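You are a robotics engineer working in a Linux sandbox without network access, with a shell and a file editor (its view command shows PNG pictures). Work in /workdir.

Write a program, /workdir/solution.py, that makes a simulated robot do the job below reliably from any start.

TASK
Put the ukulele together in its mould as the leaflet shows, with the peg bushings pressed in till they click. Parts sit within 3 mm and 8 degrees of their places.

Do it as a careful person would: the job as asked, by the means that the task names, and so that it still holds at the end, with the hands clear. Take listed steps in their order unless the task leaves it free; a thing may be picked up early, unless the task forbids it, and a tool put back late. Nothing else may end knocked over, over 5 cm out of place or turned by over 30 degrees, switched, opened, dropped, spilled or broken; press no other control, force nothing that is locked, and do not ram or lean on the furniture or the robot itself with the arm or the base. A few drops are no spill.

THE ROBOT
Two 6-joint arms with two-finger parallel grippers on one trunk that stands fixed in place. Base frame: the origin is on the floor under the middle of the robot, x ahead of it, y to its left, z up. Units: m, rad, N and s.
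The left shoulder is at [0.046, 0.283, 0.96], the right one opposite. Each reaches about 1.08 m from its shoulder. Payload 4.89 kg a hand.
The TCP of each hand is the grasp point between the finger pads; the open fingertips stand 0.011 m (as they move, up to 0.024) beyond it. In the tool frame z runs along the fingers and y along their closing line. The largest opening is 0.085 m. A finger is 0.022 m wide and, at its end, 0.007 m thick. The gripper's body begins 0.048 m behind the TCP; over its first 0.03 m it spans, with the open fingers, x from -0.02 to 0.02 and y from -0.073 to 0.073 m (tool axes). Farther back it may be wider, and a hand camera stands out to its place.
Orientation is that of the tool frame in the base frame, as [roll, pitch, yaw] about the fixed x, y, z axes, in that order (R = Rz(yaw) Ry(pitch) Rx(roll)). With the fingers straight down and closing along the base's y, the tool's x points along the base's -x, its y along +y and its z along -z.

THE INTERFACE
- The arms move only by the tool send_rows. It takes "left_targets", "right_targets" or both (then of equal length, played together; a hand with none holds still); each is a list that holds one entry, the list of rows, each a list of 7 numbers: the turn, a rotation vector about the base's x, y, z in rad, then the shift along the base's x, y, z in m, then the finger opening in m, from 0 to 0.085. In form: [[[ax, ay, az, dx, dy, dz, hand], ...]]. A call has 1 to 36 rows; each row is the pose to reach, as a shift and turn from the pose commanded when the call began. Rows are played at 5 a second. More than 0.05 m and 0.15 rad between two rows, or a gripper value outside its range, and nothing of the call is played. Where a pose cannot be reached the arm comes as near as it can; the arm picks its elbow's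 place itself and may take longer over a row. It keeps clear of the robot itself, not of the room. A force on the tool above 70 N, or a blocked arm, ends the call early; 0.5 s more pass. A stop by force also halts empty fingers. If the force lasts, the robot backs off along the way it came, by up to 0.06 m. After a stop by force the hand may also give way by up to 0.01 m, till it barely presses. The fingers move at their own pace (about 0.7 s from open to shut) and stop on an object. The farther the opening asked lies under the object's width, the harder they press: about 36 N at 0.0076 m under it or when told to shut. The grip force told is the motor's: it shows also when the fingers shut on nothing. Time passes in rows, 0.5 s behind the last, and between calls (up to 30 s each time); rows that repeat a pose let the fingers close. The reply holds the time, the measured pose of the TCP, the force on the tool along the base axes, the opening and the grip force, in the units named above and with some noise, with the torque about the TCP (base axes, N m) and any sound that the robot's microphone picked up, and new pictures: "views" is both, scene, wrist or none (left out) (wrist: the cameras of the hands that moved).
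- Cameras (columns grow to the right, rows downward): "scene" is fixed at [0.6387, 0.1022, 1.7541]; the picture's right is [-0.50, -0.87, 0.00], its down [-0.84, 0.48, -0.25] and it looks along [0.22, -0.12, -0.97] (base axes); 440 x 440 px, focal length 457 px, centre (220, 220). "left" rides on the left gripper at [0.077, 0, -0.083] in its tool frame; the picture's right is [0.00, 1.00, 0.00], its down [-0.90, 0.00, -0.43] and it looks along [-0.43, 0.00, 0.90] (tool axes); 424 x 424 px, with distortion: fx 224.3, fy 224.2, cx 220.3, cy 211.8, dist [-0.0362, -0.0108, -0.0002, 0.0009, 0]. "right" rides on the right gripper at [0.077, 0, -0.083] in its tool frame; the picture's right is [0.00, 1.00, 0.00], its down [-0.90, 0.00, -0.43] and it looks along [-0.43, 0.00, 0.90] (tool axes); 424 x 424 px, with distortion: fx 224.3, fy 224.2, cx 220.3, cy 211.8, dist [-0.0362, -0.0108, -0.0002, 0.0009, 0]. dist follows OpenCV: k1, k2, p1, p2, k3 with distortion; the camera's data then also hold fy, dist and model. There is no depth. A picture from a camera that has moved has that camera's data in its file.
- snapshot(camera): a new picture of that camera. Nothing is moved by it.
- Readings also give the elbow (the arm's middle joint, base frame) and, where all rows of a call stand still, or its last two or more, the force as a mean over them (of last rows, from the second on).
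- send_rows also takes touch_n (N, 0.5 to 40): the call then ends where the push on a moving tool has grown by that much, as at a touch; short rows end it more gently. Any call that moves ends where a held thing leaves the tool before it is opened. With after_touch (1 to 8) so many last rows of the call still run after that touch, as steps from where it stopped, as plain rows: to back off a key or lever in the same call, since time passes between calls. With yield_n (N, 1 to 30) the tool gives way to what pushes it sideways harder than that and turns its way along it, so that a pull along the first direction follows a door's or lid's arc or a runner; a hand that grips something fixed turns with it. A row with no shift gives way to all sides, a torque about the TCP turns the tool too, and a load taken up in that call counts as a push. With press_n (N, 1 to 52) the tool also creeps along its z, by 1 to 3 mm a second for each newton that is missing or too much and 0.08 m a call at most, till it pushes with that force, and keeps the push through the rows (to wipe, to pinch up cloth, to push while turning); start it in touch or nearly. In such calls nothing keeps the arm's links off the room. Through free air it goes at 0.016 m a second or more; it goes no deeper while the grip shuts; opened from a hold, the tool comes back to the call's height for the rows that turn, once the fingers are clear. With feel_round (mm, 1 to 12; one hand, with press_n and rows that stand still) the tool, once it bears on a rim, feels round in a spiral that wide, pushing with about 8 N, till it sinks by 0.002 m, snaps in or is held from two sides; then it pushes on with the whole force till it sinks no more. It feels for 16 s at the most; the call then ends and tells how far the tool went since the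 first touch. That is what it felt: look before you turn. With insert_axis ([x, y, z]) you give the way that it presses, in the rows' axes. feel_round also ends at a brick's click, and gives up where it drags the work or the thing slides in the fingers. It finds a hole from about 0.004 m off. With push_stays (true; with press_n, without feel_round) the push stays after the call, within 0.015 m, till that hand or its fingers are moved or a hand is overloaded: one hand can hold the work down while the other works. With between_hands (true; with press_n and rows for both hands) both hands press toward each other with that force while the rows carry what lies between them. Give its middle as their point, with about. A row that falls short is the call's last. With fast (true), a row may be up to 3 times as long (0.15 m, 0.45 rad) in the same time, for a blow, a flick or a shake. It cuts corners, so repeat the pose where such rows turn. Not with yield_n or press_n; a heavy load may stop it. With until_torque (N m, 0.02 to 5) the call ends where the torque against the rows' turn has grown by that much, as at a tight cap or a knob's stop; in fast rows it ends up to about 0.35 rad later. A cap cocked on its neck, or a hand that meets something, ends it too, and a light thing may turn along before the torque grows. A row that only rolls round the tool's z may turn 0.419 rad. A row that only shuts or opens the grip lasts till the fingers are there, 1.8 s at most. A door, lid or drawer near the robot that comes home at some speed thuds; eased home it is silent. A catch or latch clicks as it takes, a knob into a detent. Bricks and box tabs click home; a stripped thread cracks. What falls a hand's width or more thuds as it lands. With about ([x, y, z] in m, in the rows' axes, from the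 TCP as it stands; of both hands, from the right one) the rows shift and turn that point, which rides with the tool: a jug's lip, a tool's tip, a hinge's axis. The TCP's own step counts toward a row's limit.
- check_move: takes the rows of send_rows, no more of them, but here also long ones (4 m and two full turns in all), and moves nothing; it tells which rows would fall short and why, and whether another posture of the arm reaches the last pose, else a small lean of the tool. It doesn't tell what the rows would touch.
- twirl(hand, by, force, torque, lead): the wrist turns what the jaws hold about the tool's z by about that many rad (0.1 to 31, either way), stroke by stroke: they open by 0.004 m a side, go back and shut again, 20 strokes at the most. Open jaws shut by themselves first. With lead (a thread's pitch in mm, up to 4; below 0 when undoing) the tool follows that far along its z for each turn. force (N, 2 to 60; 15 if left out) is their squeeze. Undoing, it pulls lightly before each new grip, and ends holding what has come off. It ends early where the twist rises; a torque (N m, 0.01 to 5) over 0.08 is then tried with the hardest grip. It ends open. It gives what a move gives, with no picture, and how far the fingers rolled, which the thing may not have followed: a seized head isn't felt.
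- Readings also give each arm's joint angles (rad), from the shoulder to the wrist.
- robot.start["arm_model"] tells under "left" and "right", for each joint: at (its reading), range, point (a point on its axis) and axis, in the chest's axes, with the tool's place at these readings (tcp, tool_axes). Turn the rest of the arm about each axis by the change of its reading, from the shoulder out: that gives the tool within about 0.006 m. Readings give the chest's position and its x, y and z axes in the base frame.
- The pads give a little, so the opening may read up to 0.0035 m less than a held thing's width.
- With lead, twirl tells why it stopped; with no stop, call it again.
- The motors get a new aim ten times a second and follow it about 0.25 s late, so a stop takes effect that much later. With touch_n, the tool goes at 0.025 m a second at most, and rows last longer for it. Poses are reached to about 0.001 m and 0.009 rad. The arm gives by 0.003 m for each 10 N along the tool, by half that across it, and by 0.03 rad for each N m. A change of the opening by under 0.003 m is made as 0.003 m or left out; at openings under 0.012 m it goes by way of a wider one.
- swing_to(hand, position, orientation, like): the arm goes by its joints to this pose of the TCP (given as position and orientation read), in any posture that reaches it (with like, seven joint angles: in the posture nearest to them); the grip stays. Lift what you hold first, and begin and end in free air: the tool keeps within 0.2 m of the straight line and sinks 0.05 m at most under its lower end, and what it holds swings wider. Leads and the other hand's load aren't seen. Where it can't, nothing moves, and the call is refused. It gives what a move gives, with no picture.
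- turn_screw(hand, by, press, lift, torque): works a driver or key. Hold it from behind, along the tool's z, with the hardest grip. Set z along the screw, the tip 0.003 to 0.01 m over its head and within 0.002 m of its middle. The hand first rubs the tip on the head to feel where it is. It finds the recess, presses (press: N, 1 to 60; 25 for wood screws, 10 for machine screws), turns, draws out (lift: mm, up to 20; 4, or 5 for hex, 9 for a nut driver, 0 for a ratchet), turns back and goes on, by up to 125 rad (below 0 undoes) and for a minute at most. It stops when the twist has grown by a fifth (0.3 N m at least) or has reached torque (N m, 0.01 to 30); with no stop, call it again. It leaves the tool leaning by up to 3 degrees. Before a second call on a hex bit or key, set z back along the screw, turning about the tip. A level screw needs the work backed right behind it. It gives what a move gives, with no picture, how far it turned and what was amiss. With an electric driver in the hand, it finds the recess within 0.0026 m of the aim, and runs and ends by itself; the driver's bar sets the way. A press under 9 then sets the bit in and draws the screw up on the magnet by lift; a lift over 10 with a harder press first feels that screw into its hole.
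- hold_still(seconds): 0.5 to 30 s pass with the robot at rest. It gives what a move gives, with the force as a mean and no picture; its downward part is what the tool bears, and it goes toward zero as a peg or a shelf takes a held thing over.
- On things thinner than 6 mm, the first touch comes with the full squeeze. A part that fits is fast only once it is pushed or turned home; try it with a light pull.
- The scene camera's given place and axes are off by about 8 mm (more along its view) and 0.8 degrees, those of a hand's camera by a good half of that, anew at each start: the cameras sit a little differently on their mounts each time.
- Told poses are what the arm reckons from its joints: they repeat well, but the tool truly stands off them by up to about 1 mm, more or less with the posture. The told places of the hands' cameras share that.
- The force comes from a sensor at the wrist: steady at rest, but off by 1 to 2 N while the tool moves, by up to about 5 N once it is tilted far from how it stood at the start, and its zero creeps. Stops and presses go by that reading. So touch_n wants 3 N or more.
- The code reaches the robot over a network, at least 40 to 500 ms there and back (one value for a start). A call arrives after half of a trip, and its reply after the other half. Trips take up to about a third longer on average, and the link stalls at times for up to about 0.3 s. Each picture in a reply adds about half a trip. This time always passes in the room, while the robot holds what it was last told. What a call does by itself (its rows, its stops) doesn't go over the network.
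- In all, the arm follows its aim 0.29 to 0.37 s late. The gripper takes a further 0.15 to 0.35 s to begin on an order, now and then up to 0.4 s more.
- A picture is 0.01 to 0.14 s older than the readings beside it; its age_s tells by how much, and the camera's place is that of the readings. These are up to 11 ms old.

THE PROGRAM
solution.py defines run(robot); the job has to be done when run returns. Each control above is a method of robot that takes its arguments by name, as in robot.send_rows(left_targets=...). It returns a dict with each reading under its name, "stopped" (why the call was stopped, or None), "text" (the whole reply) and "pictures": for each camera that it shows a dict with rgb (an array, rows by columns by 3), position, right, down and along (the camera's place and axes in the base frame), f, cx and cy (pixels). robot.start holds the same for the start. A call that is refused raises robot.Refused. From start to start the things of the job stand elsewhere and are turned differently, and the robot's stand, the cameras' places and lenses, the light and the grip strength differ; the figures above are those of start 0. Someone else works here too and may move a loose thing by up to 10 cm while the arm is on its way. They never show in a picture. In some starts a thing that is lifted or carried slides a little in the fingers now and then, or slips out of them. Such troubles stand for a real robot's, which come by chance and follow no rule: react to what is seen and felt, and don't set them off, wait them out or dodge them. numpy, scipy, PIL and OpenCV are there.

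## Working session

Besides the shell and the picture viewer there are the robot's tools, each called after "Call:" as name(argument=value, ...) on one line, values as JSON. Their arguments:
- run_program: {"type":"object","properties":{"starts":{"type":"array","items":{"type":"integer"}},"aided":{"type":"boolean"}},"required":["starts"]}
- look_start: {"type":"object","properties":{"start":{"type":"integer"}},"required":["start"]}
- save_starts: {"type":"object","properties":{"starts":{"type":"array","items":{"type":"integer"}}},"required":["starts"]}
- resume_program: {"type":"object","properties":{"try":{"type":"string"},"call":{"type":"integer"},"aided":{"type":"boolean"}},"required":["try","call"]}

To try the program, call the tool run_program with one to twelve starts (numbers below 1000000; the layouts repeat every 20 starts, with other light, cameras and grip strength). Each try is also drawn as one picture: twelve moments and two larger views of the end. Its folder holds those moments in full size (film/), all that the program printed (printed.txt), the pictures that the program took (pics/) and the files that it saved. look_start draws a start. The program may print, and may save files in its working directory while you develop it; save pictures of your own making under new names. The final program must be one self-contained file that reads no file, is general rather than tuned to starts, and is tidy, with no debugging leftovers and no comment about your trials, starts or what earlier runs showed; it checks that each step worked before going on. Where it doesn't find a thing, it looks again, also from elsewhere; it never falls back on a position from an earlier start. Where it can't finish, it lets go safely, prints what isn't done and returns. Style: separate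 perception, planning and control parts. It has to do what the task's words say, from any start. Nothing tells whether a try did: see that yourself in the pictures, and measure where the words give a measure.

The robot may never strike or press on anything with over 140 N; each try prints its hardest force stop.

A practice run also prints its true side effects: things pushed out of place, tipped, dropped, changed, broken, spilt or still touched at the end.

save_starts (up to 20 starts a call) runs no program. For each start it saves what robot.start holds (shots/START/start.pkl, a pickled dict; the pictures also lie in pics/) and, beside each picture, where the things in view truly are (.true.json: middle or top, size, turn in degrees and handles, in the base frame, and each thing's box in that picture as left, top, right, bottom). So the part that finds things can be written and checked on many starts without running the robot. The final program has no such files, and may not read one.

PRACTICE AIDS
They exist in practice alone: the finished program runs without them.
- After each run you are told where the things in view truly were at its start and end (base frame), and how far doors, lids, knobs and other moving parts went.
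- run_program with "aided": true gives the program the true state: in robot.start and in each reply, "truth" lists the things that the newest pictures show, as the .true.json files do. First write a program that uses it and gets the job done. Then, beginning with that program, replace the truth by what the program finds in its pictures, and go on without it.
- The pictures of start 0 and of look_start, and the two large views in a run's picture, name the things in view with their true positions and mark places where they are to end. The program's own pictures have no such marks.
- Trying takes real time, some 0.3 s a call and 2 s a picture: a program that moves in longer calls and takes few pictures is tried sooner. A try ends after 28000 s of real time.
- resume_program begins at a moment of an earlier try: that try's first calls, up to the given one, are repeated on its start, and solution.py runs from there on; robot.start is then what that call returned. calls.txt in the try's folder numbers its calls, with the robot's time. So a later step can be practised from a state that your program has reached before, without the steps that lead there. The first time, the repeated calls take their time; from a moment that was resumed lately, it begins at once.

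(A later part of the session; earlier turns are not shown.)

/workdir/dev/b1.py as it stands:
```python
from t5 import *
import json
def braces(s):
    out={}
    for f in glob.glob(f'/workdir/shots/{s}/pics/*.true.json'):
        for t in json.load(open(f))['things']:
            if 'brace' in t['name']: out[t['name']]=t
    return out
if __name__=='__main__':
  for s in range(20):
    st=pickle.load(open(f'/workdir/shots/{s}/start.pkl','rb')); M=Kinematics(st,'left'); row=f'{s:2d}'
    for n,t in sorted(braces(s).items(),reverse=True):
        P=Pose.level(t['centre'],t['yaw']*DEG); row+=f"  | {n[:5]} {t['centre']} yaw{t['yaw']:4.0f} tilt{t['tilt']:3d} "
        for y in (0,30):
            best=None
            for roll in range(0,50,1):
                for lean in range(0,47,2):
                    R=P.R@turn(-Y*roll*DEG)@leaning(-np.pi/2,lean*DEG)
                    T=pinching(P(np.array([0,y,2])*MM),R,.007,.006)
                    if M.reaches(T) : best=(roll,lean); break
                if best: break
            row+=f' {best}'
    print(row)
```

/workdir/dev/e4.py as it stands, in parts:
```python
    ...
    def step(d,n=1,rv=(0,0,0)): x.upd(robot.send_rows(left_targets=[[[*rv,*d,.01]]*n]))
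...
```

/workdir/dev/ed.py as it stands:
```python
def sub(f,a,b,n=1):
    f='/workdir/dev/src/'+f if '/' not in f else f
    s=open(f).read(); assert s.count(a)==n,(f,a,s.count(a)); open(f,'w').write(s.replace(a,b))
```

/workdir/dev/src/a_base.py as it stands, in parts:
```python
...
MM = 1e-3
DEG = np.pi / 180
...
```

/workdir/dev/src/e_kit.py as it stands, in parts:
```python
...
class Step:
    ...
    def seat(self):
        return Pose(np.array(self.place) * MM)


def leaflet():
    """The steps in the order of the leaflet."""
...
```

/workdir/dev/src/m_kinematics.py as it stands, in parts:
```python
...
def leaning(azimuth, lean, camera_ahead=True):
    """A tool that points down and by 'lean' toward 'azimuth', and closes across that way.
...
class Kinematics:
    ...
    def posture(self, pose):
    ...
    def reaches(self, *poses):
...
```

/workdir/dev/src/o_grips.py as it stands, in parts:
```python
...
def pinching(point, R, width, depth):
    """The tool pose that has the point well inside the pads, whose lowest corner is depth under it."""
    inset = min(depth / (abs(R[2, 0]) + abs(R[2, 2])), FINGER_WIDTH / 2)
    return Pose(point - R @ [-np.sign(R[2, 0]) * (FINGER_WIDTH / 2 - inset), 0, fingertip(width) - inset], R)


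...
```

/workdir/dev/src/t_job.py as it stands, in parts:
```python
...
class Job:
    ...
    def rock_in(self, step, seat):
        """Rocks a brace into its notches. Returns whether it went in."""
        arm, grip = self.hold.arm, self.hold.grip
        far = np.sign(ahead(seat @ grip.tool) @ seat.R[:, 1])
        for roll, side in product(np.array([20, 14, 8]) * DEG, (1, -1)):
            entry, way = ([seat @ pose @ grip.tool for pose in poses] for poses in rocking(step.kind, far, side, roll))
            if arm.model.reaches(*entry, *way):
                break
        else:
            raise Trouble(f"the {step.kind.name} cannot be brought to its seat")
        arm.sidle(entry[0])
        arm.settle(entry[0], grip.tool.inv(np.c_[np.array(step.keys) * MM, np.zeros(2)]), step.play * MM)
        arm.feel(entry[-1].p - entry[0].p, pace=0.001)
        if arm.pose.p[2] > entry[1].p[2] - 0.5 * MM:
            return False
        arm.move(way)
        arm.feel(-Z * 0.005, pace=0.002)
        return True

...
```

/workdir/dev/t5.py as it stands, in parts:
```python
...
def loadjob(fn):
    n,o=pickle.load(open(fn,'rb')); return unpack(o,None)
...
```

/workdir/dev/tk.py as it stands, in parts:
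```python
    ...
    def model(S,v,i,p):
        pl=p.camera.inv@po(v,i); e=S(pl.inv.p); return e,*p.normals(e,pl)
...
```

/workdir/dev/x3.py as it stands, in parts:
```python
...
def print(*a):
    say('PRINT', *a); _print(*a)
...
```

```bash
cd /workdir/dev/src; cat s_arm.py m_kinematics.py n_relief.py h_bench.py
```

```text
# ======================================================================================
# Control
# ======================================================================================

class Trouble(Exception):
    """A step did not go as planned."""


class Lost(Trouble):
    """A part is not where it should be."""


class Arm:
    """One arm with its gripper and camera."""

    def __init__(self, robot, side):
        self.robot, self.side = robot, side
        self.offset = np.zeros(3)
        self.model = Kinematics(robot.start, side)
        self.read(robot.start)
        self.mount = self.told_mount = self.pose.inv @ told_pose(robot.start["pictures"][side])
        self.aim, self.asked = self.pose, min(self.opening, WIDEST)
        self.free_moves = 0
        self.dice = np.random.default_rng(0)

    def correct(self, offset):
        """Adds the offset to all readings, so that both arms agree on where things are."""
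        self.offset = self.offset + offset
        self.pose, self.aim = self.pose.shifted(offset), self.aim.shifted(offset)

    def read(self, reply):
        R = Rotation.from_euler("xyz", reply[f"{self.side}_orientation"]).as_matrix()
        self.pose = Pose(reply[f"{self.side}_position"] + self.offset, R)
        self.opening = reply[f"{self.side}_gripper_width"]
        self.force = np.array(reply[f"{self.side}_force"])
        self.reply = reply

    def play(self, poses, **options):
        """Sends the poses as rows. Returns why the arm stopped early, or None."""
        for first in range(0, len(poses), 36):
            part = poses[first:first + 36]
            rows = [[*map(float, turn_vector(pose.R @ self.aim.R.T)), *map(float, pose.p - self.aim.p),
                     float(self.asked)] for pose in part]
            self.read(self.robot.send_rows(**{f"{self.side}_targets": [rows]}, **options))
            stopped = self.reply["stopped"]
            if not stopped and "out of reach" in self.reply["text"] and self.pose.apart(part[-1])[0] > 3 * MM:
                stopped = "the arm fell short"
            if stopped and "row's line" in stopped:
                way = unit(part[-1].p - self.aim.p)
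                self.aim = self.aim.shifted(way * (way @ (self.pose.p - self.aim.p)))
            else:
                self.aim = self.pose if stopped or "press_n" in options else part[-1]
            if stopped or "press_n" in options:
                self.free_moves = 0
            if stopped and "left the tool" in stopped:
                raise Lost("the part slipped out of the fingers")
            if stopped:
                return stopped
        return None

    def move(self, poses, rest=1):
        """Moves through free air. Where the arm comes to rest shows what it truly aims at."""
        stopped = self.play(poses + poses[-1:] * rest)
        if stopped:
            raise Trouble(stopped)
        distance, angle = self.aim.apart(self.pose)
        self.free_moves = 1 if distance > 1.3 * MM or angle > 0.7 * DEG else min(self.free_moves + 1, 8)
        self.aim = self.aim.toward(self.pose, 1 / self.free_moves)

    def go(self, target, pace=0.03):
        self.move(straight(self.aim, target, pace))

    def sidle(self, target):
        """Goes to a pose near by: up, across and down."""
        level = max(self.aim.p[2], target.p[2])
        first, last = self.aim.at_height(level), target.at_height(level)
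        rise = straight(self.aim, first, 0.008) + [first] if level > self.aim.p[2] + MM else []
        sink = [last] + straight(last, target, 0.012) if level > target.p[2] + 3 * MM else [target]
        self.move(rise + straight(first, last, 0.02) + sink)

    def bulk(self, load=()):
        """Points on the hand, as wide as it is and as it will be, and on what it holds."""
        openings = {round(self.opening / MM), round(max(self.asked, self.opening * bool(len(load))) / MM)}
        return np.concatenate([*(part for opening in openings for part in hand_cloud(opening)),
                               np.reshape(load, (-1, 3))])

    def fly(self, target, relief, load=(), lift=0.0):
        """Goes to the target over everything, after a slow lift; 'load' is what the hand holds."""
        start = self.aim.shifted(Z * lift)
        self.move(straight(self.aim, start, 0.007) * (lift > 0) + safe_route(self.model, relief, start, target, self.bulk(load)))

    def settle(self, target, keys, play, along=None):
        """Brings the keys, points in the tool frame, within play of their places, seen from above.

        The motors stop anywhere within half a millimetre of their aim, so the arm steps aside
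        and back till it stops well. With 'along', only the miss in that direction counts.
        """
        counted = np.diag([1.0, 1, 0]) if along is None else np.outer(along, along)
        for attempt in range(8):
            misses = (self.pose(keys) - target(keys)) @ counted
            allowed = play * (1 + attempt / 8)
            if np.linalg.norm(misses, axis=1).max() < allowed:
                return
            if np.linalg.norm(misses - misses.mean(0), axis=1).max() > 0.55 * allowed:
                spin = -np.sign(self.model.posture(target)[5]) * self.dice.uniform(0.015, 0.03)
                self.move([Pose(target.p, turn(Z * spin) @ target.R), target], rest=0)
            else:
                aim = Pose(target(keys).mean(0) - self.pose.R @ keys.mean(0), self.aim.R)
                aside = heading(self.dice.uniform(0, 2 * np.pi)) if along is None else along * self.dice.choice((-1, 1))
                self.move([aim.shifted(aside * self.dice.uniform(1.5, 2.5) * MM), aim], rest=0)

    def feel(self, step, force=3.0, pace=0.004):
        """Moves by step till the tool meets something. Returns whether it did."""
        stopped = self.play(straight(self.aim, self.aim.shifted(step), pace), touch_n=force)
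        if stopped and "as much as was asked" not in stopped:
            raise Trouble(stopped)
        return bool(stopped)

    def push(self, force, rows):
        """Presses straight down for so many rows. Returns what was heard."""
        aim = self.aim
        self.play([aim] * rows, press_n=force, insert_axis=[0, 0, -1])
        self.aim = aim.at_height(self.pose.p[2])
        return self.reply.get("heard") or ""

    def ease_off(self):
        """Takes back a push, which leaves the arm aiming deeper than it stands."""
        self.push(1, 9)

    def feel_round(self, width_mm, force=8.0):
        """Searches for a hole from where the tool bears on its rim."""
        self.play([self.aim] * 2, press_n=force, feel_round=width_mm, insert_axis=[0, 0, -1])

    def fingers(self, opening):
        self.asked = float(np.clip(opening, 0, WIDEST))
        self.play([self.aim] * 2)

    def look(self):
        shot = self.robot.snapshot(camera=self.side)["pictures"][self.side]
        self.pose = told_pose(shot).shifted(self.offset) @ self.told_mount.inv
        picture = Picture(shot, None, self.pose, self.opening)
        picture.aim(self.mount)
        return picture


# ======================================================================================
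# Planning
# ======================================================================================

def leaning(azimuth, lean, camera_ahead=True):
    """A tool that points down and by 'lean' toward 'azimuth', and closes across that way.

    With the camera ahead, a lean of 25 degrees makes it look straight down.
    """
    down = np.diag([1.0, -1, -1] if camera_ahead else [-1.0, 1, -1])
    return turn(Z * azimuth) @ turn(-Y * lean) @ down


def looking(target, distance, R):
    """The tool pose with orientation R whose camera sees the target clear above the fingers."""
    camera = Pose(R=R) @ CAMERA_MOUNT
    return Pose(target - camera(unit([0, -0.27, 1]) * distance), R)


class Kinematics:
    """One arm in closed form.

    A posture is the azimuth of the arm's plane, the place of the first wrist joint in that
    plane, and the three wrist angles. Between two postures in reach, all lie in reach.
    """
    SPIN_MARGIN = 0.02
    STRETCH_MARGIN = 0.005
    WRIST_ROOM = 0.122

    def __init__(self, start, side):
        model = start["arm_model"][side]
        chest = Pose(start["chest position"], np.transpose(start["chest axes"]))
        base, shoulder, _, elbow, wrist, bend, _ = chest(np.array(model["point"]))
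        across = chest.R @ model["axis"][1]
        across *= np.sign(across[1])
        tcp, along = chest(model["tcp"]), chest.R @ model["tool_axes"][2]
        self.base, self.floor = base, 0.0
        self.offset = (bend - base) @ across
        self.hand = (tcp - bend) @ along
        self.link = np.linalg.norm(tcp - self.hand * along - bend)
        self.span = sum(np.linalg.norm(np.cross(a - b, across)) for a, b in ((elbow, shoulder), (wrist, elbow)))
        self.spin = model["range"][6][1]

    def posture(self, pose):
        along = pose.R[:, 2]
        centre = pose.p - self.hand * along - self.base
        azimuth = bearing(centre) - np.arcsin(self.offset / max(np.hypot(*centre[:2]), 0.2))
        ahead, across = heading(azimuth), heading(azimuth + np.pi / 2)
        link = unit(np.cross(along, across))
        wrist = centre - self.link * link
        return np.array([azimuth, wrist @ ahead, wrist[2], np.arctan2(link[2], link @ ahead),
                         np.arcsin(along @ across), np.arctan2(link @ pose.R[:, 1], -link @ pose.R[:, 0])])

    def pose(self, posture):
        azimuth, out, up, pitch, bend, spin = posture
        ahead, across = heading(azimuth), heading(azimuth + np.pi / 2)
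        link = np.cos(pitch) * ahead + np.sin(pitch) * Z
        along = np.cos(bend) * np.cross(across, link) + np.sin(bend) * across
        R = np.c_[-link, np.cross(link, along), along] @ turn(Z * spin)
        centre = out * ahead + up * Z + self.offset * across + self.link * link
        return Pose(self.base + centre + self.hand * along, R)

    def reaches(self, *poses):
        for pose in poses:
            _, out, up, pitch, bend, spin = self.posture(pose)
            if (not 0.25 < np.hypot(out, up) < self.span - self.STRETCH_MARGIN or abs(bend) > 1.2
                    or abs(spin) > self.spin - self.SPIN_MARGIN or not -1.0 < pitch < 1.7
                    or self.base[2] + up < self.floor + self.WRIST_ROOM):
                return False
        return True

    def in_reach(self, pose):
        """The pose, drawn toward the shoulder if it is too far, and turned back if the wrist ends before it."""
        posture = self.posture(pose)
        posture[5] = np.clip(posture[5], self.SPIN_MARGIN - self.spin, self.spin - self.SPIN_MARGIN)
        posture[1:3] *= min(1.0, (self.span - self.STRETCH_MARGIN) / np.hypot(*posture[1:3]))
        return self.pose(posture)

    def route(self, start, end):
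        """Poses from start to end, a row apart, that begin and end gently."""
        a, b = self.posture(start), self.posture(end)
        probe = [self.pose(a + (b - a) * k / 8) for k in range(9)]
        steps = [p.inv @ q for p, q in zip(probe, probe[1:])]
        rows = 8 * max(max(np.linalg.norm(s.p) / 0.046, np.linalg.norm(turn_vector(s.R)) / 0.14) for s in steps)
        pace = np.ones(int(rows) + 2)
        pace[[0, -1]] = 0.5
        return [self.pose(a + (b - a) * part) for part in np.cumsum(pace) / pace.sum()]


def vantage(model, target, distance, swing=-22 * DEG):
    """A tool pose in reach that looks at the target as steeply as may be, or None.

    The tool is swung out of the arm's plane, since the wrist's spin ends in that plane.
    """
    for lean in np.arange(10, 62, 3) * DEG:
        pose = looking(target, distance, leaning(bearing(target - model.base) + swing, lean))
        if model.reaches(pose):
            return pose
    return None


def cloud(pieces, pitch):
    """Points all over convex pieces, about a pitch apart."""
    found = []
    for piece in pieces:
        faces = piece[ConvexHull(piece, qhull_options="QJ").simplices]
        count = int(np.ptp(piece, axis=0).max() / pitch) + 2
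        shares = np.array([(i, j, count - i - j) for i in range(count + 1) for j in range(count + 1 - i)]) / count
        points = np.r_[piece, (shares @ faces).reshape(-1, 3)]
        found.append(points[np.unique(np.floor(points / pitch), axis=0, return_index=True)[1]])
        found.append(piece)
    return np.concatenate(found)


@lru_cache(maxsize=None)
def hand_cloud(opening_mm):
    """Points on the two fingers, and on the rest of the hand."""
    pieces = hand_pieces(opening_mm * MM)
    return cloud(pieces[:4], 2 * MM), cloud(pieces[4:] + [CAMERA_HOUSING], 8 * MM)


@lru_cache(maxsize=None)
def part_cloud(kind):
    return cloud(kind.pieces, max(kind.radius / 15, 2 * MM))


def straight(start, end, pace):
    """Poses along a straight line, at most a pace apart."""
    distance, angle = start.apart(end)
    count = int(max(distance / pace, angle / 0.12)) + 1
    return [start.toward(end, k / count) for k in range(1, count + 1)]


def safe_route(model, relief, start, end, points):
    """A route that rises just enough for the points, given in the tool frame, to clear everything."""
    def raised(pose, level):
        return model.in_reach(pose.shifted(Z * max(0.0, level - pose(points)[:, 2].min())))

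    for level in relief.heights.min() + np.arange(0.0, 0.26, 0.025):
        first, last = raised(start, level), raised(end, level)
        across = model.route(first, last)
        checked = [first] + across
        checked += [a.toward(b, 0.5) for a, b in zip(checked, across)]
        if all(relief.clearance(pose(points), 10) > 0.018 for pose in checked):
            break
    rise = model.route(start, first) if np.linalg.norm(first.p - start.p) > MM else []
    sink = model.route(last, end) if np.linalg.norm(last.p - end.p) > MM else []
    return rise + rise[-1:] + across + across[-1:] * bool(sink) + sink


def clear_of(relief, pose, points, margin):
    """The pose, raised if need be so that the points are the margin above everything."""
    return pose.shifted(Z * max(0.0, margin - relief.clearance(pose(points), 4)))


MOUNT_PRIOR = np.array([4, 4, 8, 7, 7, 7]) * MM


def fit_fingers(picture):
    """How a hand's camera sits, from the look of its fingers alone, as a twist of the mount."""
    views = [(picture, finger_edges(picture.opening), lambda twist: CAMERA_MOUNT.nudged(twist).inv)]
    sideways = (-7, -3.5, 0, 3.5, 7)
    starts = [np.r_[x, y, z, 0, 0, 0] * MM for x in sideways for y in sideways for z in (-14, -7, 0, 7, 14)]
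    fits = [fit_edges(views, MOUNT_PRIOR * (1, 1, 1, 0, 0, 0), (4, 2), start) for start in starts]
    fits = [fit_edges(views, MOUNT_PRIOR, (3, 2, 1.5), fit.values) for fit in sorted(fits, key=lambda f: -f.match)[:8]]
    return max(fits, key=lambda fit: fit.match).values


def calibrate(pictures, mould):
    """Finds how a hand's camera sits, and where the mould stands, from several views of it."""
    fingers = [picture.uncovered() for picture in pictures[:3]]
    twist = fit_fingers(fingers[0])
    for picture in pictures:
        picture.aim(CAMERA_MOUNT.nudged(twist))
    middle = mould(MOULD.middle)
    stances = [standing(MOULD, mould.p[2] + step) for step in np.arange(-30, 31, 7.5) * MM]
    mould = search(pictures, MOULD, stances, middle - 0.045, middle + 0.045, yaws=mould.yaw + np.arange(-4, 4.1, 0.5) * DEG)[0][1]
    views = [(picture, finger_edges(picture.opening), lambda v: CAMERA_MOUNT.nudged(v[:6]).inv) for picture in fingers]
    views += [(picture, MOULD.shape,
               lambda v, tool=picture.tool: (tool @ CAMERA_MOUNT.nudged(v[:6])).inv @ mould.nudged(v[6:]))
              for picture in pictures]
    fit = fit_edges(views, np.r_[MOUNT_PRIOR, sureness(5, 5, 0.03, 1)], (6, 4, 3, 2, 1.5, 1.5), np.r_[twist, np.zeros(6)])
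    found = mould.nudged(fit.values[6:])
    return CAMERA_MOUNT.nudged(fit.values[:6]), Pose.level(found.p, found.yaw), fit


@dataclass(eq=False)
class Thing:
    kind: Kind
    pose: Pose
    seated: bool = False

    @property
    def middle(self):
        return self.pose(self.kind.middle)

    @property
    def pieces(self):
        return [self.pose(piece) for piece in self.kind.pieces]


class Relief:
    """How high things stand on the bench, as a map."""
    CORNER, SIZE = np.array([0.2, -0.8]), (1600, 1200)

    def __init__(self, floor, pieces):
        self.heights = np.full(self.SIZE, floor, np.float32)
        for piece in sorted(pieces, key=lambda piece: piece[:, 2].max()):
            outline = cv2.convexHull(np.int32((piece[:, :2] - self.CORNER) / MM * 16))
            cv2.fillConvexPoly(self.heights, outline, float(max(piece[:, 2].max(), floor)), shift=4)
        self.widened = {0: self.heights}

    def height(self, points, margin_mm=0):
        """The height of the highest thing within the margin of each point."""
        if margin_mm not in self.widened:
            disc = cv2.getStructuringElement(cv2.MORPH_ELLIPSE, (2 * margin_mm + 1,) * 2)
            self.widened[margin_mm] = cv2.dilate(self.heights, disc)
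        cells = np.clip(np.rint((points[..., :2] - self.CORNER) / MM).astype(int), 0, np.array(self.SIZE[::-1]) - 1)
        return self.widened[margin_mm][cells[..., 1], cells[..., 0]]

    def clearance(self, points, margin_mm=0):
        return float(np.min(points[..., 2] - self.height(points, margin_mm)))


def cover(picture, things, level):
    """Hides what the things cover of all that lies under this level."""
    picture.hide(Pose(), [np.maximum(piece, (-9, -9, level)) for thing in things for piece in thing.pieces
                          if piece[:, 2].max() > level + 1.5 * MM], margin=1)


def best_views(pictures, point, count=3):
    return sorted(pictures, key=lambda picture: -picture.view_of(point))[:count]


def lying_frame(kind, pose):
    """Axes at a brace's middle, with y along it toward the robot's left and z up, and its half sizes."""
    along = pose.R[:, 1] * np.sign(pose.R[:, 1] @ (-0.4, 1, 0))
    up = max(pose.R.T[::2], key=lambda axis: abs(axis[2]))
    up = up * np.sign(up[2])
    frame = Pose(pose(kind.middle), np.c_[np.cross(along, up), along, up])
    return frame, frame.inv(pose(kind.corners)).max(0)


def rested(kind, pose, ground):
    """The pose in which a brace at this place comes to rest on the ground."""
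    frame, half = lying_frame(kind, pose)
    marks = np.linspace(-half[1], half[1], 81)
    heights = ground.height(frame(np.outer(marks, Y)), 1)
    slopes = np.tan(np.arange(-20, 20.1, 0.1) * DEG)
    levels = (heights - np.outer(slopes, marks)).max(1)
    best = np.argmin(levels + 1e-3 * np.abs(slopes))
    R = turn(Z * (bearing(frame.R[:, 1]) - np.pi / 2)) @ turn(X * np.arctan(slopes[best]))
    return Pose(np.r_[frame.p[:2], levels[best] + half[2]], R) @ frame.inv @ pose


def evenness(picture, kind, pose):
    """Near 1 if a brace's top has one colour from end to end, and that colour ends with it."""
    frame, half = lying_frame(kind, pose)
    marks = np.r_[np.linspace(-1, 1, 30) * (half[1] - 2.5 * MM), np.array([-1, 1]) * (half[1] + 4 * MM)]
    pixels = picture.project(frame(np.outer(marks, Y) + half * Z))
    colours, shown = picture.sample(picture.log, pixels), picture.shows(pixels)
    if shown[:30].sum() < 10:
        return 0.3
    change = colours - np.median(colours[:30][shown[:30]], axis=0)
    alike = (np.ptp(change, axis=1) < 0.12) & (np.abs(change.mean(1)) < 0.25)
    return alike[:30][shown[:30]].mean() ** 3 * 0.6 ** np.sum(alike[30:] | ~shown[30:])


def spot(pictures, kind, stances, low, high, count, ground):
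    """The poses of up to count parts of a kind between two corners, best first."""
    prior = sureness(3, 0.3, kind.slant, 5)
    starts = search(pictures, kind, stances, low, high, count + 4)
    if kind in BRACES:
        starts += [search(pictures, kind, [stance], starts[0][1](kind.middle) - 0.015, starts[0][1](kind.middle) + 0.015)[0]
                   for stance in stances]
    found = []
    for score, pose in starts:
        if score > 0.35:
            views = best_views(pictures, pose(kind.middle))
            for spans in [(5, 3), (3, 2, 1.5)][kind not in BRACES:]:
                pose = rested(kind, pose, ground) if kind in BRACES else pose
                pose, fit = refit(kind.shape.above(kind.pocket), pose, pivot_of(kind, pose), views, prior, spans)
            if fit.match > kind.likeness and fit.seen > 15:
                even = max(evenness(view, kind, pose) for view in views) if kind in BRACES else 1
                found.append((score * fit.match * even, pose))
    chosen = []
    for _, pose in sorted(found, key=lambda entry: -entry[0]):
        if all(np.linalg.norm(pose(kind.middle) - other(kind.middle)) > 0.007 for other in chosen):
            chosen.append(pose)
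    return chosen[:count]


class Bench:
    """What is known to stand on the bench."""
    SEARCH_ORDER = [SOUNDBOARD, NECK, TRAY, FRETBOARD, RACK, LONG_BRACE, SHORT_BRACE, BRIDGE, SADDLE, NUT,
                    BUSHING, PEG, PIN]
    AREA = np.array([(-400, -320, 0), (300, 160, 0)]) * MM

    def __init__(self, mould):
        self.mould, self.floor = mould, mould.p[2]
        self.things = [Thing(MOULD, mould, seated=True)]

    def of_kind(self, kind, seated):
        return [thing for thing in self.things if thing.kind is kind and thing.seated == seated]

    def missing(self, kind):
        return (4 if kind in (PEG, BUSHING, PIN) else 1) - sum(thing.kind is kind for thing in self.things)

    def pieces(self, without=None):
        return [piece for thing in self.things if thing is not without for piece in thing.pieces]

    def stances(self, kind):
        found = [standing(kind, self.floor + rest * MM) for rest in kind.rests]
        if kind in BRACES:
            found += [standing(kind, self.floor + rest * MM, turn(Y * np.pi / 2)) for rest in (0, 8)]
        return found

    def take_stock(self, pictures, kinds=SEARCH_ORDER, around=None):
        """Looks in the pictures for all that is missing, on the whole bench or around a point."""
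        corners = self.mould(self.AREA)
        low, high = (corners.min(0), corners.max(0)) if around is None else (around - 0.13, around + 0.13)
        masked = []
        for kind in filter(self.missing, kinds):
            for thing in self.things:
                if thing not in masked and thing.kind not in (TRAY, RACK):
                    masked.append(thing)
                    for picture in pictures:
                        picture.hide(thing.pose, thing.kind.pieces, margin=0)
            ground = Relief(self.floor, self.pieces())
            for pose in spot(pictures, kind, self.stances(kind), low, high, self.missing(kind), ground):
                self.things.append(Thing(kind, self.squared(kind, pose)))

    def squared(self, kind, pose):
        """A peg in the tray hides its button, but the pocket holds that along the tray."""
        for tray in self.of_kind(TRAY, False):
            if kind is PEG and pose.p[2] > self.floor + 2 * MM:
                return Pose.level(pose.p, tray.pose.yaw)
        return pose


def relocate(thing, pictures, bench):
    """The pose of a loose thing that should still lie where it was; None if it doesn't."""
    kind = thing.kind
    for picture in pictures:
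        cover(picture, [other for other in bench.things if other is not thing], thing.pose(kind.corners)[:, 2].max())
    yaw = 0 if kind.pinches[0].closing is None else 2
    pose, fit = refit(kind.shape.above(kind.pocket), thing.pose, pivot_of(kind, thing.pose), pictures,
                      sureness(2, 0.45, kind.slant, yaw), (6, 4, 2.5, 1.5, 1.5))
    return pose if fit.match > 0.5 and fit.seen > 10 else None


def agreement(picture, shape, pose, span=1.0):
    """The share of a part's edges that show within a span (pixels); its ends count as much as its sides."""
    placed = picture.camera.inv @ pose
    edges = shape(placed.inv.p)
    edges = edges.only(picture.shows(picture.pixels(placed(edges.point))))
    if len(edges.point) < 3:
        return 0.0
    edges, shares = balanced(edges)
    offset, weight = picture.find_edges(*picture.normals(edges, placed), edges.tint, max(span, 1.5))
    return float(shares @ ((np.abs(offset) < span) & (weight > 0.2)) / shares.sum())


def measure_held(picture, kind, expected, point):
    """The pose of a part that should be in the fingers, though it may have slid; None if it doesn't show."""
    across, up = picture.tool.R[:, 1], way_out(picture.tool)
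    pivot = Pose(expected(point), np.c_[np.cross(across, up), across, up])
    shape, local = kind.in_hand or kind.shape.on_any_ground, pivot.inv @ expected
    sway = 2 * DEG if kind is PIN else 0.5 * DEG
    prior = np.array([1.5 * MM, 0.5 * MM, 0.4 * MM, sway, max(sway, 0.8 * DEG), 0.5 * DEG])
    pose = refit(shape, expected, pivot, [picture], prior, (4, 3, 2, 1.5, 1.5))[0]
    best = agreement(picture, shape, pose)
    if best < 0.8:
        slides = [np.array([x * MM, 0, z * MM, 0, pitch * DEG, 0])
                  for x, z, pitch in product(range(-10, 11, 2), (0, -3, -6), range(-30, 31, 3))]
        slides.sort(key=lambda slide: np.linalg.norm(slide * (10, 0, 10, 0, 0.3, 0))
                    - agreement(picture, shape, pivot.nudged(slide) @ local, 2.5))
        for slide in slides[:6]:
            moved = pivot.nudged(slide)
            other = refit(shape, moved @ local, moved, [picture], prior * (1, 1, 3, 1, 2, 1), (3, 2, 1.5, 1.5))[0]
            if (score := agreement(picture, shape, other) - 0.1) > best:
                pose, best = other, score
    return pose if best > 0.45 else None


def measure_host(pictures, shape, pose, point):
    """Where a seated part is, as these pictures have it, most surely near the point."""
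    prior = sureness(1.2, 0.6, 0.15, 0.3)
    found, fit = refit(shape, pose, Pose(point, pose.R), pictures, prior, (4, 3, 2, 1.5, 1.5))
    return found if fit.match > 0.4 and fit.seen > 10 else pose


def measure_seated(picture, step, seat):
    """The pose of a part that should be in its seat; None if it doesn't show there."""
    kind = step.kind
    yaw = 2 if kind.pinches[0].closing is not None else 0
    shape = kind.shape.above(step.sunk).on_any_ground
    pose = refit(shape, seat, pivot_of(kind, seat), [picture], sureness(1.5, 0.5, 0.3, yaw), (4, 3, 2, 1.5, 1.5))[0]
    return pose if agreement(picture, shape, pose) > (0.7 if kind in BRACES else 0.45) else None
```

```bash
cd /workdir/dev; sed -n '236,275p' src/e_kit.py; cat c5.py x3.py rec.py tr.sh build.sh fs.py
```

```text
    steps back and aside from which it is sighted, and 'nudge' is the force (N) that helps it over a rim.
    """
    kind: Kind
    host: Kind
    place: tuple
    entry: float
    keys: list
    play: float = 0.25
    early: float = 0.0
    drops: bool = False
    sunk: float = 0.0
    lead_in: tuple = ()
    views: tuple = ((22, 0),)
    nudge: float = 8.0
    landmarks: Shape | None = None

    @property
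    def seat(self):
        return Pose(np.array(self.place) * MM)


def leaflet():
    """The steps in the order of the leaflet."""
    steps = [Step(kind, MOULD, (x, 0, RIM - 11.7), 11.7, [(0, -y), (0, y)], play=0.4, early=11, drops=True, sunk=11)
             for kind, (x, y) in zip(BRACES, NOTCHES)]
    steps += [Step(SOUNDBOARD, MOULD, (0, 0, RIM), 9.7, [(10, 0), (220, 0)], play=0.45, early=3.5)]
    steps += [Step(PEG, MOULD, (x, y, NEST - 10.1), 10.1, [(-7, 0), (7, 0)], sunk=10.1) for x, y in PEG_PLACES]
    steps += [Step(NECK, MOULD, (0, 0, RIM + 2.5 - NECK_TOP), NECK_TOP, [(6, 0)], play=0.4,
                   lead_in=((-1.6, 42), (-0.4, 29)), nudge=0, landmarks=draw_base_board())]
    steps += [Step(BUSHING, NECK, (x, y, HEAD_TOP - 6.8), 19.6, [(0, 0)], play=0.3, early=8, drops=True, sunk=6.8)
              for x, y in PEG_PLACES]
    steps += [Step(FRETBOARD, NECK, (-75.33, 0, NECK_TOP), 4.7, [(-95, 0), (61, 0)], play=0.3,
                   views=((130, 36), (22, 36)), landmarks=draw_neck_top()),
              Step(BRIDGE, SOUNDBOARD, (158.75, 0, 2.5), 4.5, [(0, -30), (0, 30)]),
              Step(NUT, NECK, (-192.7, 0, NECK_TOP), 5, [(0, -15), (0, 15)], early=1.5, sunk=3,
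                   views=((42, 0),)),
              Step(SADDLE, BRIDGE, (-6, 0, BRIDGE_TOP - 5), 5, [(0, -24), (0, 24)], early=0.5, sunk=5,
                   views=((60, 0),))]
    steps += [Step(PIN, BRIDGE, (5.55, y, BRIDGE_TOP - 22.3), 22.3, [(0, 0)], early=8, drops=True, sunk=22.3) for y in PIN_ROW]
    return steps
from b7 import *
b,models=setup(2)
for step,side,lean in ((leaflet()[0],'left',30),(leaflet()[1],'right',38),(leaflet()[1],'right',27)):
    seat=b.mould@step.seat; T=pinching(seat(np.array([0,0,8])*MM),leaning(0,lean*DEG),.007,.005); g=seat.inv@T
    for s in (1,-1):
        e,w=rocking(step.kind,1,s); P=[seat@p@g for p in e+w]; m=models[side]
        print(side,s,m.reaches(*P),len(w),np.round([m.posture(P[0])[5],m.posture(P[-1])[5],np.hypot(*m.posture(P[0])[1:3])],3))
for p in e+w: print((p(step.kind.corners)[step.kind.corners[:,2]==0]*1e3).round(1).ravel())
STATE = None; FIRST = 0; LAST = 20
_print = print
def print(*a):
    say('PRINT', *a); _print(*a)
def run(robot):
    try:
        robot, job = begin(robot, STATE)
        for k, step in list(enumerate(leaflet()))[FIRST:LAST]:
            checkpoint(robot, job, k); say('STEP', k, step.kind.name, 'call', robot.n, 't', robot.t)
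            try:
                job.do(step)
            except Trouble as e:
                print('TROUBLE', k, e)
                if job.hold or k in (2, 7, 13): break
            finally:
                flush('fit%02d' % k)
        job.park(job.arms[job.working])
    except Exception:
        say('CRASH', traceback.format_exc()); _print(traceback.format_exc()[-500:])
    robot.save()


# ---- dev: recorder, state, overlays
import pickle, time, traceback, os, sys
from PIL import Image, ImageDraw
np.set_printoptions(suppress=True, linewidth=200, precision=2)
class Recorder:
    def __init__(self, robot, base=0):
        self.robot, self.start, self.Refused, self.log, self.base, self.t = robot, robot.start, robot.Refused, [], base, 0
    def __getattr__(self, name):
        def call(**kw):
            reply = getattr(self.robot, name)(**kw)
            self.log.append((name, kw, reply)); self.t = reply.get('t', self.t)
            extra = [l for l in reply['text'].split('\n') if not l.startswith(('t:', 'left', 'right', 'chest')) and l.strip()]
            extra = [l for l in extra if 'as much as was asked' not in l and 'picture' not in l.lower()]
            if extra and name != 'snapshot': say('   !', ' '.join(extra)[:300])
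            return reply
        return call
    @property
    def n(self): return self.base + len(self.log)
    def save(self):
        pickle.dump((self.start, self.log), open('log.pkl', 'wb'))
OUT = []
def say(*a):
    line = ' '.join(str(x) for x in a); OUT.append(line); open('trace.txt', 'a').write(line + '\n')
KINDS = {k.name: k for k in Bench.SEARCH_ORDER + [MOULD]}
def pack(o):
    if isinstance(o, Kind): return ('#kind', o.name)
    if isinstance(o, Recorder): return ('#robot',)
    if type(o).__name__ in ('Pose', 'Arm', 'Kinematics', 'Bench', 'Thing', 'Job'):
        return ('#obj', type(o).__name__, {k: pack(v) for k, v in o.__dict__.items() if k not in ('reply', 'hold')})
    if isinstance(o, dict): return {k: pack(v) for k, v in o.items()}
    if isinstance(o, list): return [pack(v) for v in o]
    return o
def unpack(o, robot):
    if isinstance(o, tuple) and o and isinstance(o[0], str) and o[0].startswith('#'):
        if o[0] == '#kind': return KINDS[o[1]]
        if o[0] == '#robot': return robot
        x = object.__new__(globals()[o[1]]); x.hold = None; x.free_moves = 0
        x.__dict__.update({k: unpack(v, robot) for k, v in o[2].items()})
        if o[1] == 'Job':
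            x.models = {s: a.model for s, a in x.arms.items()}
            for m in x.models.values(): m.floor = x.bench.floor
        return x
    if isinstance(o, dict): return {k: unpack(v, robot) for k, v in o.items()}
    if isinstance(o, list): return [unpack(v, robot) for v in o]
    return o
FITS = []
def overlay_image(pic, shape, pose, size=330):
    placed = pic.camera.inv @ pose; e = shape(placed.inv.p); al = pic.pixels(placed(e.point))
    al = al[np.all((al > 0) & (al < 424), 1)]
    e = e.only(pic.shows(pic.pixels(placed(e.point)))); at = np.zeros((0, 2)); ok = []
    if len(e.point):
        at, n = pic.normals(e, placed); off, w = pic.find_edges(at, n, e.tint, 1.5); ok = (abs(off) < .8) & (w > .2)
    if not len(al): al = np.array([[0, 0], [423, 423.]])
    c, r = (al.min(0) + al.max(0)) / 2, max(np.ptp(al, axis=0).max() / 2 + 8, 26); s = size / (2 * r)
    M = np.array([[s, 0, size / 2 - s * c[0]], [0, s, size / 2 - s * c[1]]])
    o = cv2.warpAffine(pic.rgb, M, (size, size), flags=cv2.INTER_CUBIC)
    im = Image.fromarray((255 * (np.clip(o, 0, 255) / 255) ** .7).astype(np.uint8)); d = ImageDraw.Draw(im)
    for p, k in zip(at @ M[:, :2].T + M[:, 2], ok): d.ellipse([p[0] - 1, p[1] - 1, p[0] + 1, p[1] + 1], fill=(0, 255, 255) if k else (255, 0, 255))
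    return im
_refit = refit
def refit(shape, pose, pivot, pictures, prior, spans=(4, 2.5, 1.5, 1.5), start=None):
    out, fit = _refit(shape, pose, pivot, pictures, prior, spans, start)
    who = sys._getframe(1).f_code.co_name
    if who.startswith(('measure', 'relocate')):
        say('  ', who, fit.values * 1e3, 'm%.2f a%.2f n%d' % (fit.match, agreement(pictures[-1], shape, out), fit.seen))
        for pic in pictures:
            im = overlay_image(pic, shape, out); ImageDraw.Draw(im).text((2, 2), '%s %.2f' % (who, fit.match), fill='yellow'); FITS.append(im)
    return out, fit
def flush(name):
    if FITS:
        M = Image.new('RGB', (330 * min(len(FITS), 5), 330 * ((len(FITS) + 4) // 5)))
        for k, im in enumerate(FITS): M.paste(im, (330 * (k % 5), 330 * (k // 5)))
        M.save(name + '.png'); FITS.clear()
_feel, _settle, _fingers = Arm.feel, Arm.settle, Arm.fingers
def feel(self, step, force=3.0, pace=0.004):
    p = self.pose; r = _feel(self, step, force, pace)
    say('   feel', force, 'asked %.1f' % (step[2] * 1e3), 'went', (self.pose.p - p.p) * 1e3, r, 'F', self.force, 'w', self.opening); return r
def settle(self, target, keys, play, along=None):
    n = self.robot.n; _settle(self, target, keys, play, along)
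    say('   settle', self.robot.n - n, ((self.pose(keys) - target(keys)) * 1e3).ravel())
def fingers(self, opening):
    _fingers(self, opening); say('   fingers', round(opening * 1e3, 1), self.opening * 1e3, 'F', self.force)
Arm.feel, Arm.settle, Arm.fingers = feel, settle, fingers
def begin(robot, state=None):
    robot = Recorder(robot)
    if state:
        n, o = pickle.load(open(state, 'rb')); robot.base = n
        return robot, unpack(o, robot)
    job = Job(robot); job.survey()
    say('missing', [k.name for k in Bench.SEARCH_ORDER if job.bench.missing(k)])
    return robot, job
def checkpoint(robot, job, k):
    pickle.dump((robot.n, pack(job)), open('state%02d.pkl' % k, 'wb'))
_round = Arm.feel_round
def feel_round(self, *a, **k):
    p = self.pose; t = self.robot.t; _round(self, *a, **k); say('   round', a, 'went', (self.pose.p - p.p) * 1e3, 'F', self.force, 'dt %.1f' % (self.robot.t - t))
Arm.feel_round = feel_round
_push = Arm.push
def push(self, *a, **k):
    p = self.pose; r = _push(self, *a, **k); say('   push', a, 'went', (self.pose.p - p.p) * 1e3, 'F', self.force, r); return r
Arm.push = push
_lower = Job.lower
def lower(self, step, seat, width):
    r = _lower(self, step, seat, width); say('   lower', r, seat.inv(self.hold.pose.p) * 1e3); return r
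Job.lower = lower

def gd(g, pose):
    T = pose @ g.tool; return '%s %s w%d lean%.0f az%.0f' % ('A' if T.R[2, 0] > 0 else 'B', np.round(g.pinch.point[:2]), g.pinch.width, np.degrees(np.arccos(-T.R[2, 2])), np.degrees(bearing(T.R[:, 2])))
def pd(t): return '%s %s yaw%.1f up%s' % (t.kind.name, (t.middle * 1e3).round(1), np.degrees(bearing(t.pose.R[:, 1])) - 90, t.pose.R[2].round(2))
_fit = Job.fit
def fit(self, step, thing, host, plan):
    say('  plan', plan.side, pd(thing), '|', gd(plan.fetch or plan.grip, thing.pose), '|', gd(plan.grip, plan.seat), 'call', self.robot.n); _fit(self, step, thing, host, plan)
Job.fit = fit
_look_for = Job.look_for
def look_for(self, kind, around):
    _look_for(self, kind, around); say('   look_for', around * 1e3, [pd(t) for t in self.bench.of_kind(kind, False)])
Job.look_for = look_for
_ferry, _shove = Job.ferry, Job.shove
def td(T): return 'lean%.0f az%.0f' % (np.degrees(np.arccos(-T.R[2, 2])), np.degrees(bearing(T.R[:, 2])))
def ferry(self, arm, brace, plan):
    say('  ferry', pd(brace), td(plan.tool), 'roll%.0f' % np.degrees(np.arcsin(abs(plan.tool.R[2, 1]))), 'call', self.robot.n); _ferry(self, arm, brace, plan)
def shove(self, arm, brace, poses):
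    say('  shove', pd(brace), td(poses[0]), (poses[-1].p - poses[0].p) * 1e3, 'call', self.robot.n); _shove(self, arm, brace, poses)
Job.ferry, Job.shove = ferry, shove
_sight = Job.sight
def sight(self):
    before = self.hold.pose; kind = self.hold.thing.kind; arm = self.hold.arm
    try: return _sight(self)
    finally:
        after = self.hold.pose; T = [t for t in self.robot.log[-1][2].get('truth', []) if kind.name.split()[-1] in t['name']]
        m0, m1 = before(kind.middle), after(kind.middle); T = sorted(T, key=lambda t: np.linalg.norm(t['centre'] - m0))[:1]
        say('   sight moved', (m1 - m0) * 1e3, np.degrees(turn_vector(after.R @ before.R.T)), *[('truth', np.round((t['centre'] - m1) * 1e3, 1).tolist(), t['tilt'], round(np.degrees(after.tilt))) for t in T])
Job.sight = sight
#!/bin/bash
# tr.sh pattern [run]: greps the traces of the newest run
cd /workdir/runs; n=${2:-$(ls -d 0*/ | tail -1 | cut -c1-3)}; for d in ${n}_*; do echo "== $d"; grep -E "$1" $d/trace.txt | sed -E 's/ +/ /g; s/up\[[^]]*\]//; s/sd \[[^]]*\]//' | cut -c1-${W:-130}; done
#!/bin/bash
# build.sh [experiment.py] : concatenates src into solution.py; an experiment file replaces run()
cd /workdir/dev; if [ -n "$1" ]; then cat src/*.py rec.py "$@"; else cat src/*.py; fi > ../solution.py; python -m py_compile ../solution.py && rm -rf ../__pycache__; wc -l ../solution.py
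# fs.py run:step:idx,idx ...  -> tiles chosen cells of fitNN.png into v/a.png
import sys
from PIL import Image,ImageDraw
cells=[]
for a in sys.argv[1:]:
    r,k,ix=a.split(':'); n,s=r.split('_'); im=Image.open(f'/workdir/runs/{n}_start{s}/fit{int(k):02d}.png')
    cs=[im.crop((330*(j%5),330*(j//5),330*(j%5+1),330*(j//5+1))) for j in range(im.width//330*(im.height//330))]; cs=[c for c in cs if c.getbbox()]
    for j in ix.split(','):
        c=cs[int(j)]; ImageDraw.Draw(c).text((2,318),f'{r}:{k}:{j}',fill='yellow'); cells.append(c)
M=Image.new('RGB',(330*min(4,len(cells)),330*((len(cells)+3)//4)))
for j,c in enumerate(cells): M.paste(c,(330*(j%4),330*(j//4)))
M.save('/workdir/v/a.png')
```

```bash
cd /workdir/dev; W=170 ./tr.sh 'plan .*brace' 037; python c5.py | head -6; cat b7.py t5.py | head -60
```

```text
== 037_start102
 plan left short brace [988.5 327.4 746.8] yaw23.9  | A [0 0] w7 lean30 az-66 | A [0 0] w7 lean30 az0 call 93
 plan right long brace [995.2 310.8 746.8] yaw23.9  | A [ 0 60] w7 lean46 az-66 | A [0 0] w7 lean38 az0 call 127
== 037_start103
 plan left short brace [988.2 329. 745.2] yaw23.5  | A [0 0] w7 lean30 az-66 | A [0 0] w7 lean30 az0 call 52
 plan right long brace [995.3 312.6 745.1] yaw24.0  | A [ 0 60] w7 lean46 az-66 | A [ 0 -10] w7 lean34 az0 call 87
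== 037_start104
 plan left short brace [990.6 330.2 746.2] yaw23.5  | A [0 0] w7 lean30 az-67 | A [0 0] w7 lean30 az0 call 174
 plan right long brace [998.5 312.5 745.9] yaw23.9  | A [ 0 60] w7 lean46 az-66 | A [0 0] w7 lean38 az0 call 209
== 037_start105
 plan left short brace [990.5 329.9 746.2] yaw23.4  | A [0 0] w7 lean30 az-66 | A [0 0] w7 lean30 az0 call 49
 plan right long brace [997.1 312.6 745.9] yaw23.7  | A [ 0 60] w7 lean46 az-66 | A [0 0] w7 lean38 az0 call 84
 plan right long brace [988.3 334.6 745.8] yaw24.2  | A [ 0 60] w7 lean46 az-66 | A [0 0] w7 lean38 az0 call 99
== 037_start106
 plan left short brace [990.9 330.9 745.6] yaw24.1  | A [0 0] w7 lean30 az-66 | A [0 0] w7 lean30 az0 call 65
 plan right long brace [997.7 313. 744.9] yaw23.8  | A [ 0 60] w7 lean46 az-66 | A [0 0] w7 lean38 az0 call 99
 plan right long brace [643. 65.2 742.9] yaw-0.1  | B [ 0 -60] w11 lean42 az90 | A [0 0] w7 lean26 az0 call 120
 plan right long brace [715.2 42.4 755.3] yaw0.6  | A [0 0] w7 lean34 az-89 | A [0 0] w7 lean27 az0 call 127
== 037_start108
 plan left short brace [990.4 330.2 745.4] yaw23.9  | A [0 0] w7 lean30 az-66 | A [0 0] w7 lean30 az0 call 102
 plan right long brace [997.5 313.3 745.2] yaw24.2  | A [ 0 60] w7 lean46 az-66 | A [ 0 -10] w7 lean34 az0 call 147
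== 037_start110
 plan left short brace [990.4 326.6 745.3] yaw23.5  | A [0 0] w7 lean30 az-66 | A [0 0] w7 lean30 az-0 call 51
 plan right long brace [997.1 310.7 745.2] yaw23.9  | A [ 0 60] w7 lean46 az-66 | A [ 0 -10] w7 lean34 az-0 call 85
== 037_start115
 plan left short brace [989.6 327.5 745.5] yaw23.6  | A [0 0] w7 lean30 az-66 | A [0 0] w7 lean30 az0 call 65
 plan right long brace [997.1 310.9 745.8] yaw24.5  | A [ 0 60] w7 lean46 az-65 | A [ 0 -10] w7 lean34 az0 call 101
left 1 False 15 [2.86 2.8  0.85]
left -1 True 15 [2.69 2.8  0.78]
right 1 False 15 [-2.89 -3.04  0.68]
right -1 False 15 [ 3.12 -3.03  0.72]
right 1 True 15 [-2.95 -3.03  0.71]
right -1 False 15 [-3.09 -3.03  0.75]
from b1 import *
base=loadjob('/workdir/runs/016_start22/state02.pkl')
def setup(s):
    st=pickle.load(open(f'/workdir/shots/{s}/start.pkl','rb')); models={k:Kinematics(st,k) for k in ('left','right')}
    for m in models.values(): m.floor=.74
    b=Bench(base.bench.mould); b.things=[t for t in base.bench.things if t.kind not in BRACES]
    for n,t in braces(s).items():
        K=KINDS[n]; R=turn(Z*t['yaw']*DEG)
        if t['tilt']==90: R=R@turn(Y*np.pi/2)
        elif t['tilt']: R=R@turn(X*t['tilt']*DEG*(-1 if t['centre'][1]>.114 else 1))
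        b.things.append(Thing(K,Pose(np.array(t['centre'])-R@K.middle,R)))
    return b,models
def gd(g,pose):
    T=pose@g.tool; return '%s y%d w%d lean%.0f az%.0f'%('A' if T.R[2,0]>0 else 'B',g.pinch.point[1],g.pinch.width,np.degrees(np.arccos(-T.R[2,2])),np.degrees(bearing(T.R[:,2])))
if __name__=='__main__':
  for s in range(20):
    b,models=setup(s); row=f'{s}'
    for step in leaflet()[:2]:
        th=b.of_kind(step.kind,False)[0]; t0=time.time(); p=Planner(b,models,th,step,b.mould).plan(); t1=time.time(); S=plan_stroke(b,models['left'],th)
        row+=f' | {p and p.side} {t1-t0:.1f}s '+('None' if S is None else 'lean%.0f az%.0f'%(np.degrees(np.arccos(-S[0].R[2,2])),np.degrees(bearing(S[0].R[:,2]))))
        th.pose=b.mould@step.seat; th.seated=True
    print(row)
  b,models=setup(2)
  for step in leaflet()[:2]:
    th=b.of_kind(step.kind,False)[0]
    for flat in (0,1):
      for yaw in (18,26):
        R=turn(Z*yaw*DEG)@turn(Y*np.pi/2*flat); th.pose=standing(th.kind,b.floor,R).shifted(np.array([.963,.359,0])-R[:,1]*(th.kind.radius-.028))
        t0=time.time(); p=Planner(b,models,th,step,b.mould).plan()
        print(th.kind.name,flat,yaw,p and (p.side,gd(p.fetch or p.grip,th.pose),gd(p.grip,p.seat)),'%.1fs'%(time.time()-t0))
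    th.pose=b.mould@step.seat; th.seated=True
from tk import *
exec(open('rec.py').read())
def loadjob(fn):
    n,o=pickle.load(open(fn,'rb')); return unpack(o,None)
if __name__=='__main__':
  for fn in sys.argv[1:]:
    job=loadjob(fn); models={s:a.model for s,a in job.arms.items()}
    for k,step in list(enumerate(leaflet()))[2:]:
        host, thing = job.bench.of_kind(step.host, True)[0], job.bench.of_kind(step.kind, False)[0]
        t=time.time(); plan=Planner(job.bench, thing, step, host.pose).direct(models)
        if plan is None: print(k,step.kind.name,None); thing.pose=host.pose@step.seat; thing.seated=True; continue
        side,grip,seat=plan; T=seat@grip.tool
        print(k,step.kind.name,side,'lean %.0f az %.0f'%(np.degrees(np.arccos(-T.R[2,2])),np.degrees(bearing(T.R[:,2]))),'spin %.2f'%models[side].posture(T)[5],'pinch',np.round(grip.pinch.point,1),'low %.1f'%(1e3*(T(hand_cloud(round(grip.pinch.width))[0])[:,2].min()-seat.p[2])),'%.1fs'%(time.time()-t))
        thing.pose=seat; thing.seated=True
```

```bash
cd /workdir/dev; cat > c6.py <<'E'
from t5 import *
import glob
for fn in sorted(glob.glob('/workdir/runs/037_*/state01.pkl')):
    job=loadjob(fn); b=job.bench; m=job.models['right']; step=leaflet()[1]; seat=b.mould@step.seat; row=[]
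    for y in (0,-10,-20):
      for lean in (22,30,38):
        T=pinching(seat(np.array([0,y,8])*MM),leaning(b.mould.yaw+np.pi/2,lean*DEG),.007,.005); row.append(m.posture(T)[5])
    print(fn[-22:-12],'yaw %.2f'%np.degrees(b.mould.yaw),np.round(row,3).tolist())
E
python c6.py
```

```text
7_start102 yaw -89.99 [-3.025, -3.028, -3.034, -3.024, -3.027, -3.033, -3.022, -3.025, -3.031]
7_start103 yaw -89.92 [-3.026, -3.029, -3.035, -3.024, -3.027, -3.033, -3.023, -3.026, -3.032]
7_start104 yaw -89.98 [-3.025, -3.028, -3.034, -3.023, -3.026, -3.032, -3.022, -3.025, -3.031]
7_start105 yaw -89.99 [-3.025, -3.028, -3.034, -3.023, -3.027, -3.033, -3.022, -3.025, -3.031]
7_start106 yaw -89.98 [-3.024, -3.027, -3.033, -3.023, -3.026, -3.032, -3.021, -3.024, -3.03]
7_start108 yaw -89.90 [-3.026, -3.029, -3.035, -3.025, -3.028, -3.034, -3.023, -3.026, -3.032]
7_start110 yaw -90.02 [-3.025, -3.029, -3.035, -3.024, -3.027, -3.033, -3.023, -3.026, -3.032]
7_start115 yaw -90.00 [-3.026, -3.029, -3.035, -3.024, -3.027, -3.033, -3.023, -3.026, -3.032]
```

```bash
cd /workdir/dev; cat ed.py; python - <<'E'
from ed import sub
sub('m_kinematics.py','''    def reaches(self, *poses):
        for pose in poses:''','''    def reaches(self, *poses, reserve=1.0):
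        """Whether all poses are in reach, with this share of the usual margins to spare."""
        for pose in poses:''')
sub('m_kinematics.py','self.span - self.STRETCH_MARGIN or abs(bend)','self.span - reserve * self.STRETCH_MARGIN or abs(bend)')
sub('m_kinematics.py','abs(spin) > self.spin - self.SPIN_MARGIN or not','abs(spin) > self.spin - reserve * self.SPIN_MARGIN or not')
sub('t_job.py','if arm.model.reaches(*entry, *way):','if arm.model.reaches(*entry, *way, reserve=0.1):')
E
sed -i '1s/.*/STATE = None; FIRST = 0; LAST = 20/' x3.py; ./build.sh x3.py
```

```text
def sub(f,a,b,n=1):
    f='/workdir/dev/src/'+f if '/' not in f else f
    s=open(f).read(); assert s.count(a)==n,(f,a,s.count(a)); open(f,'w').write(s.replace(a,b))
2297 ../solution.py
```

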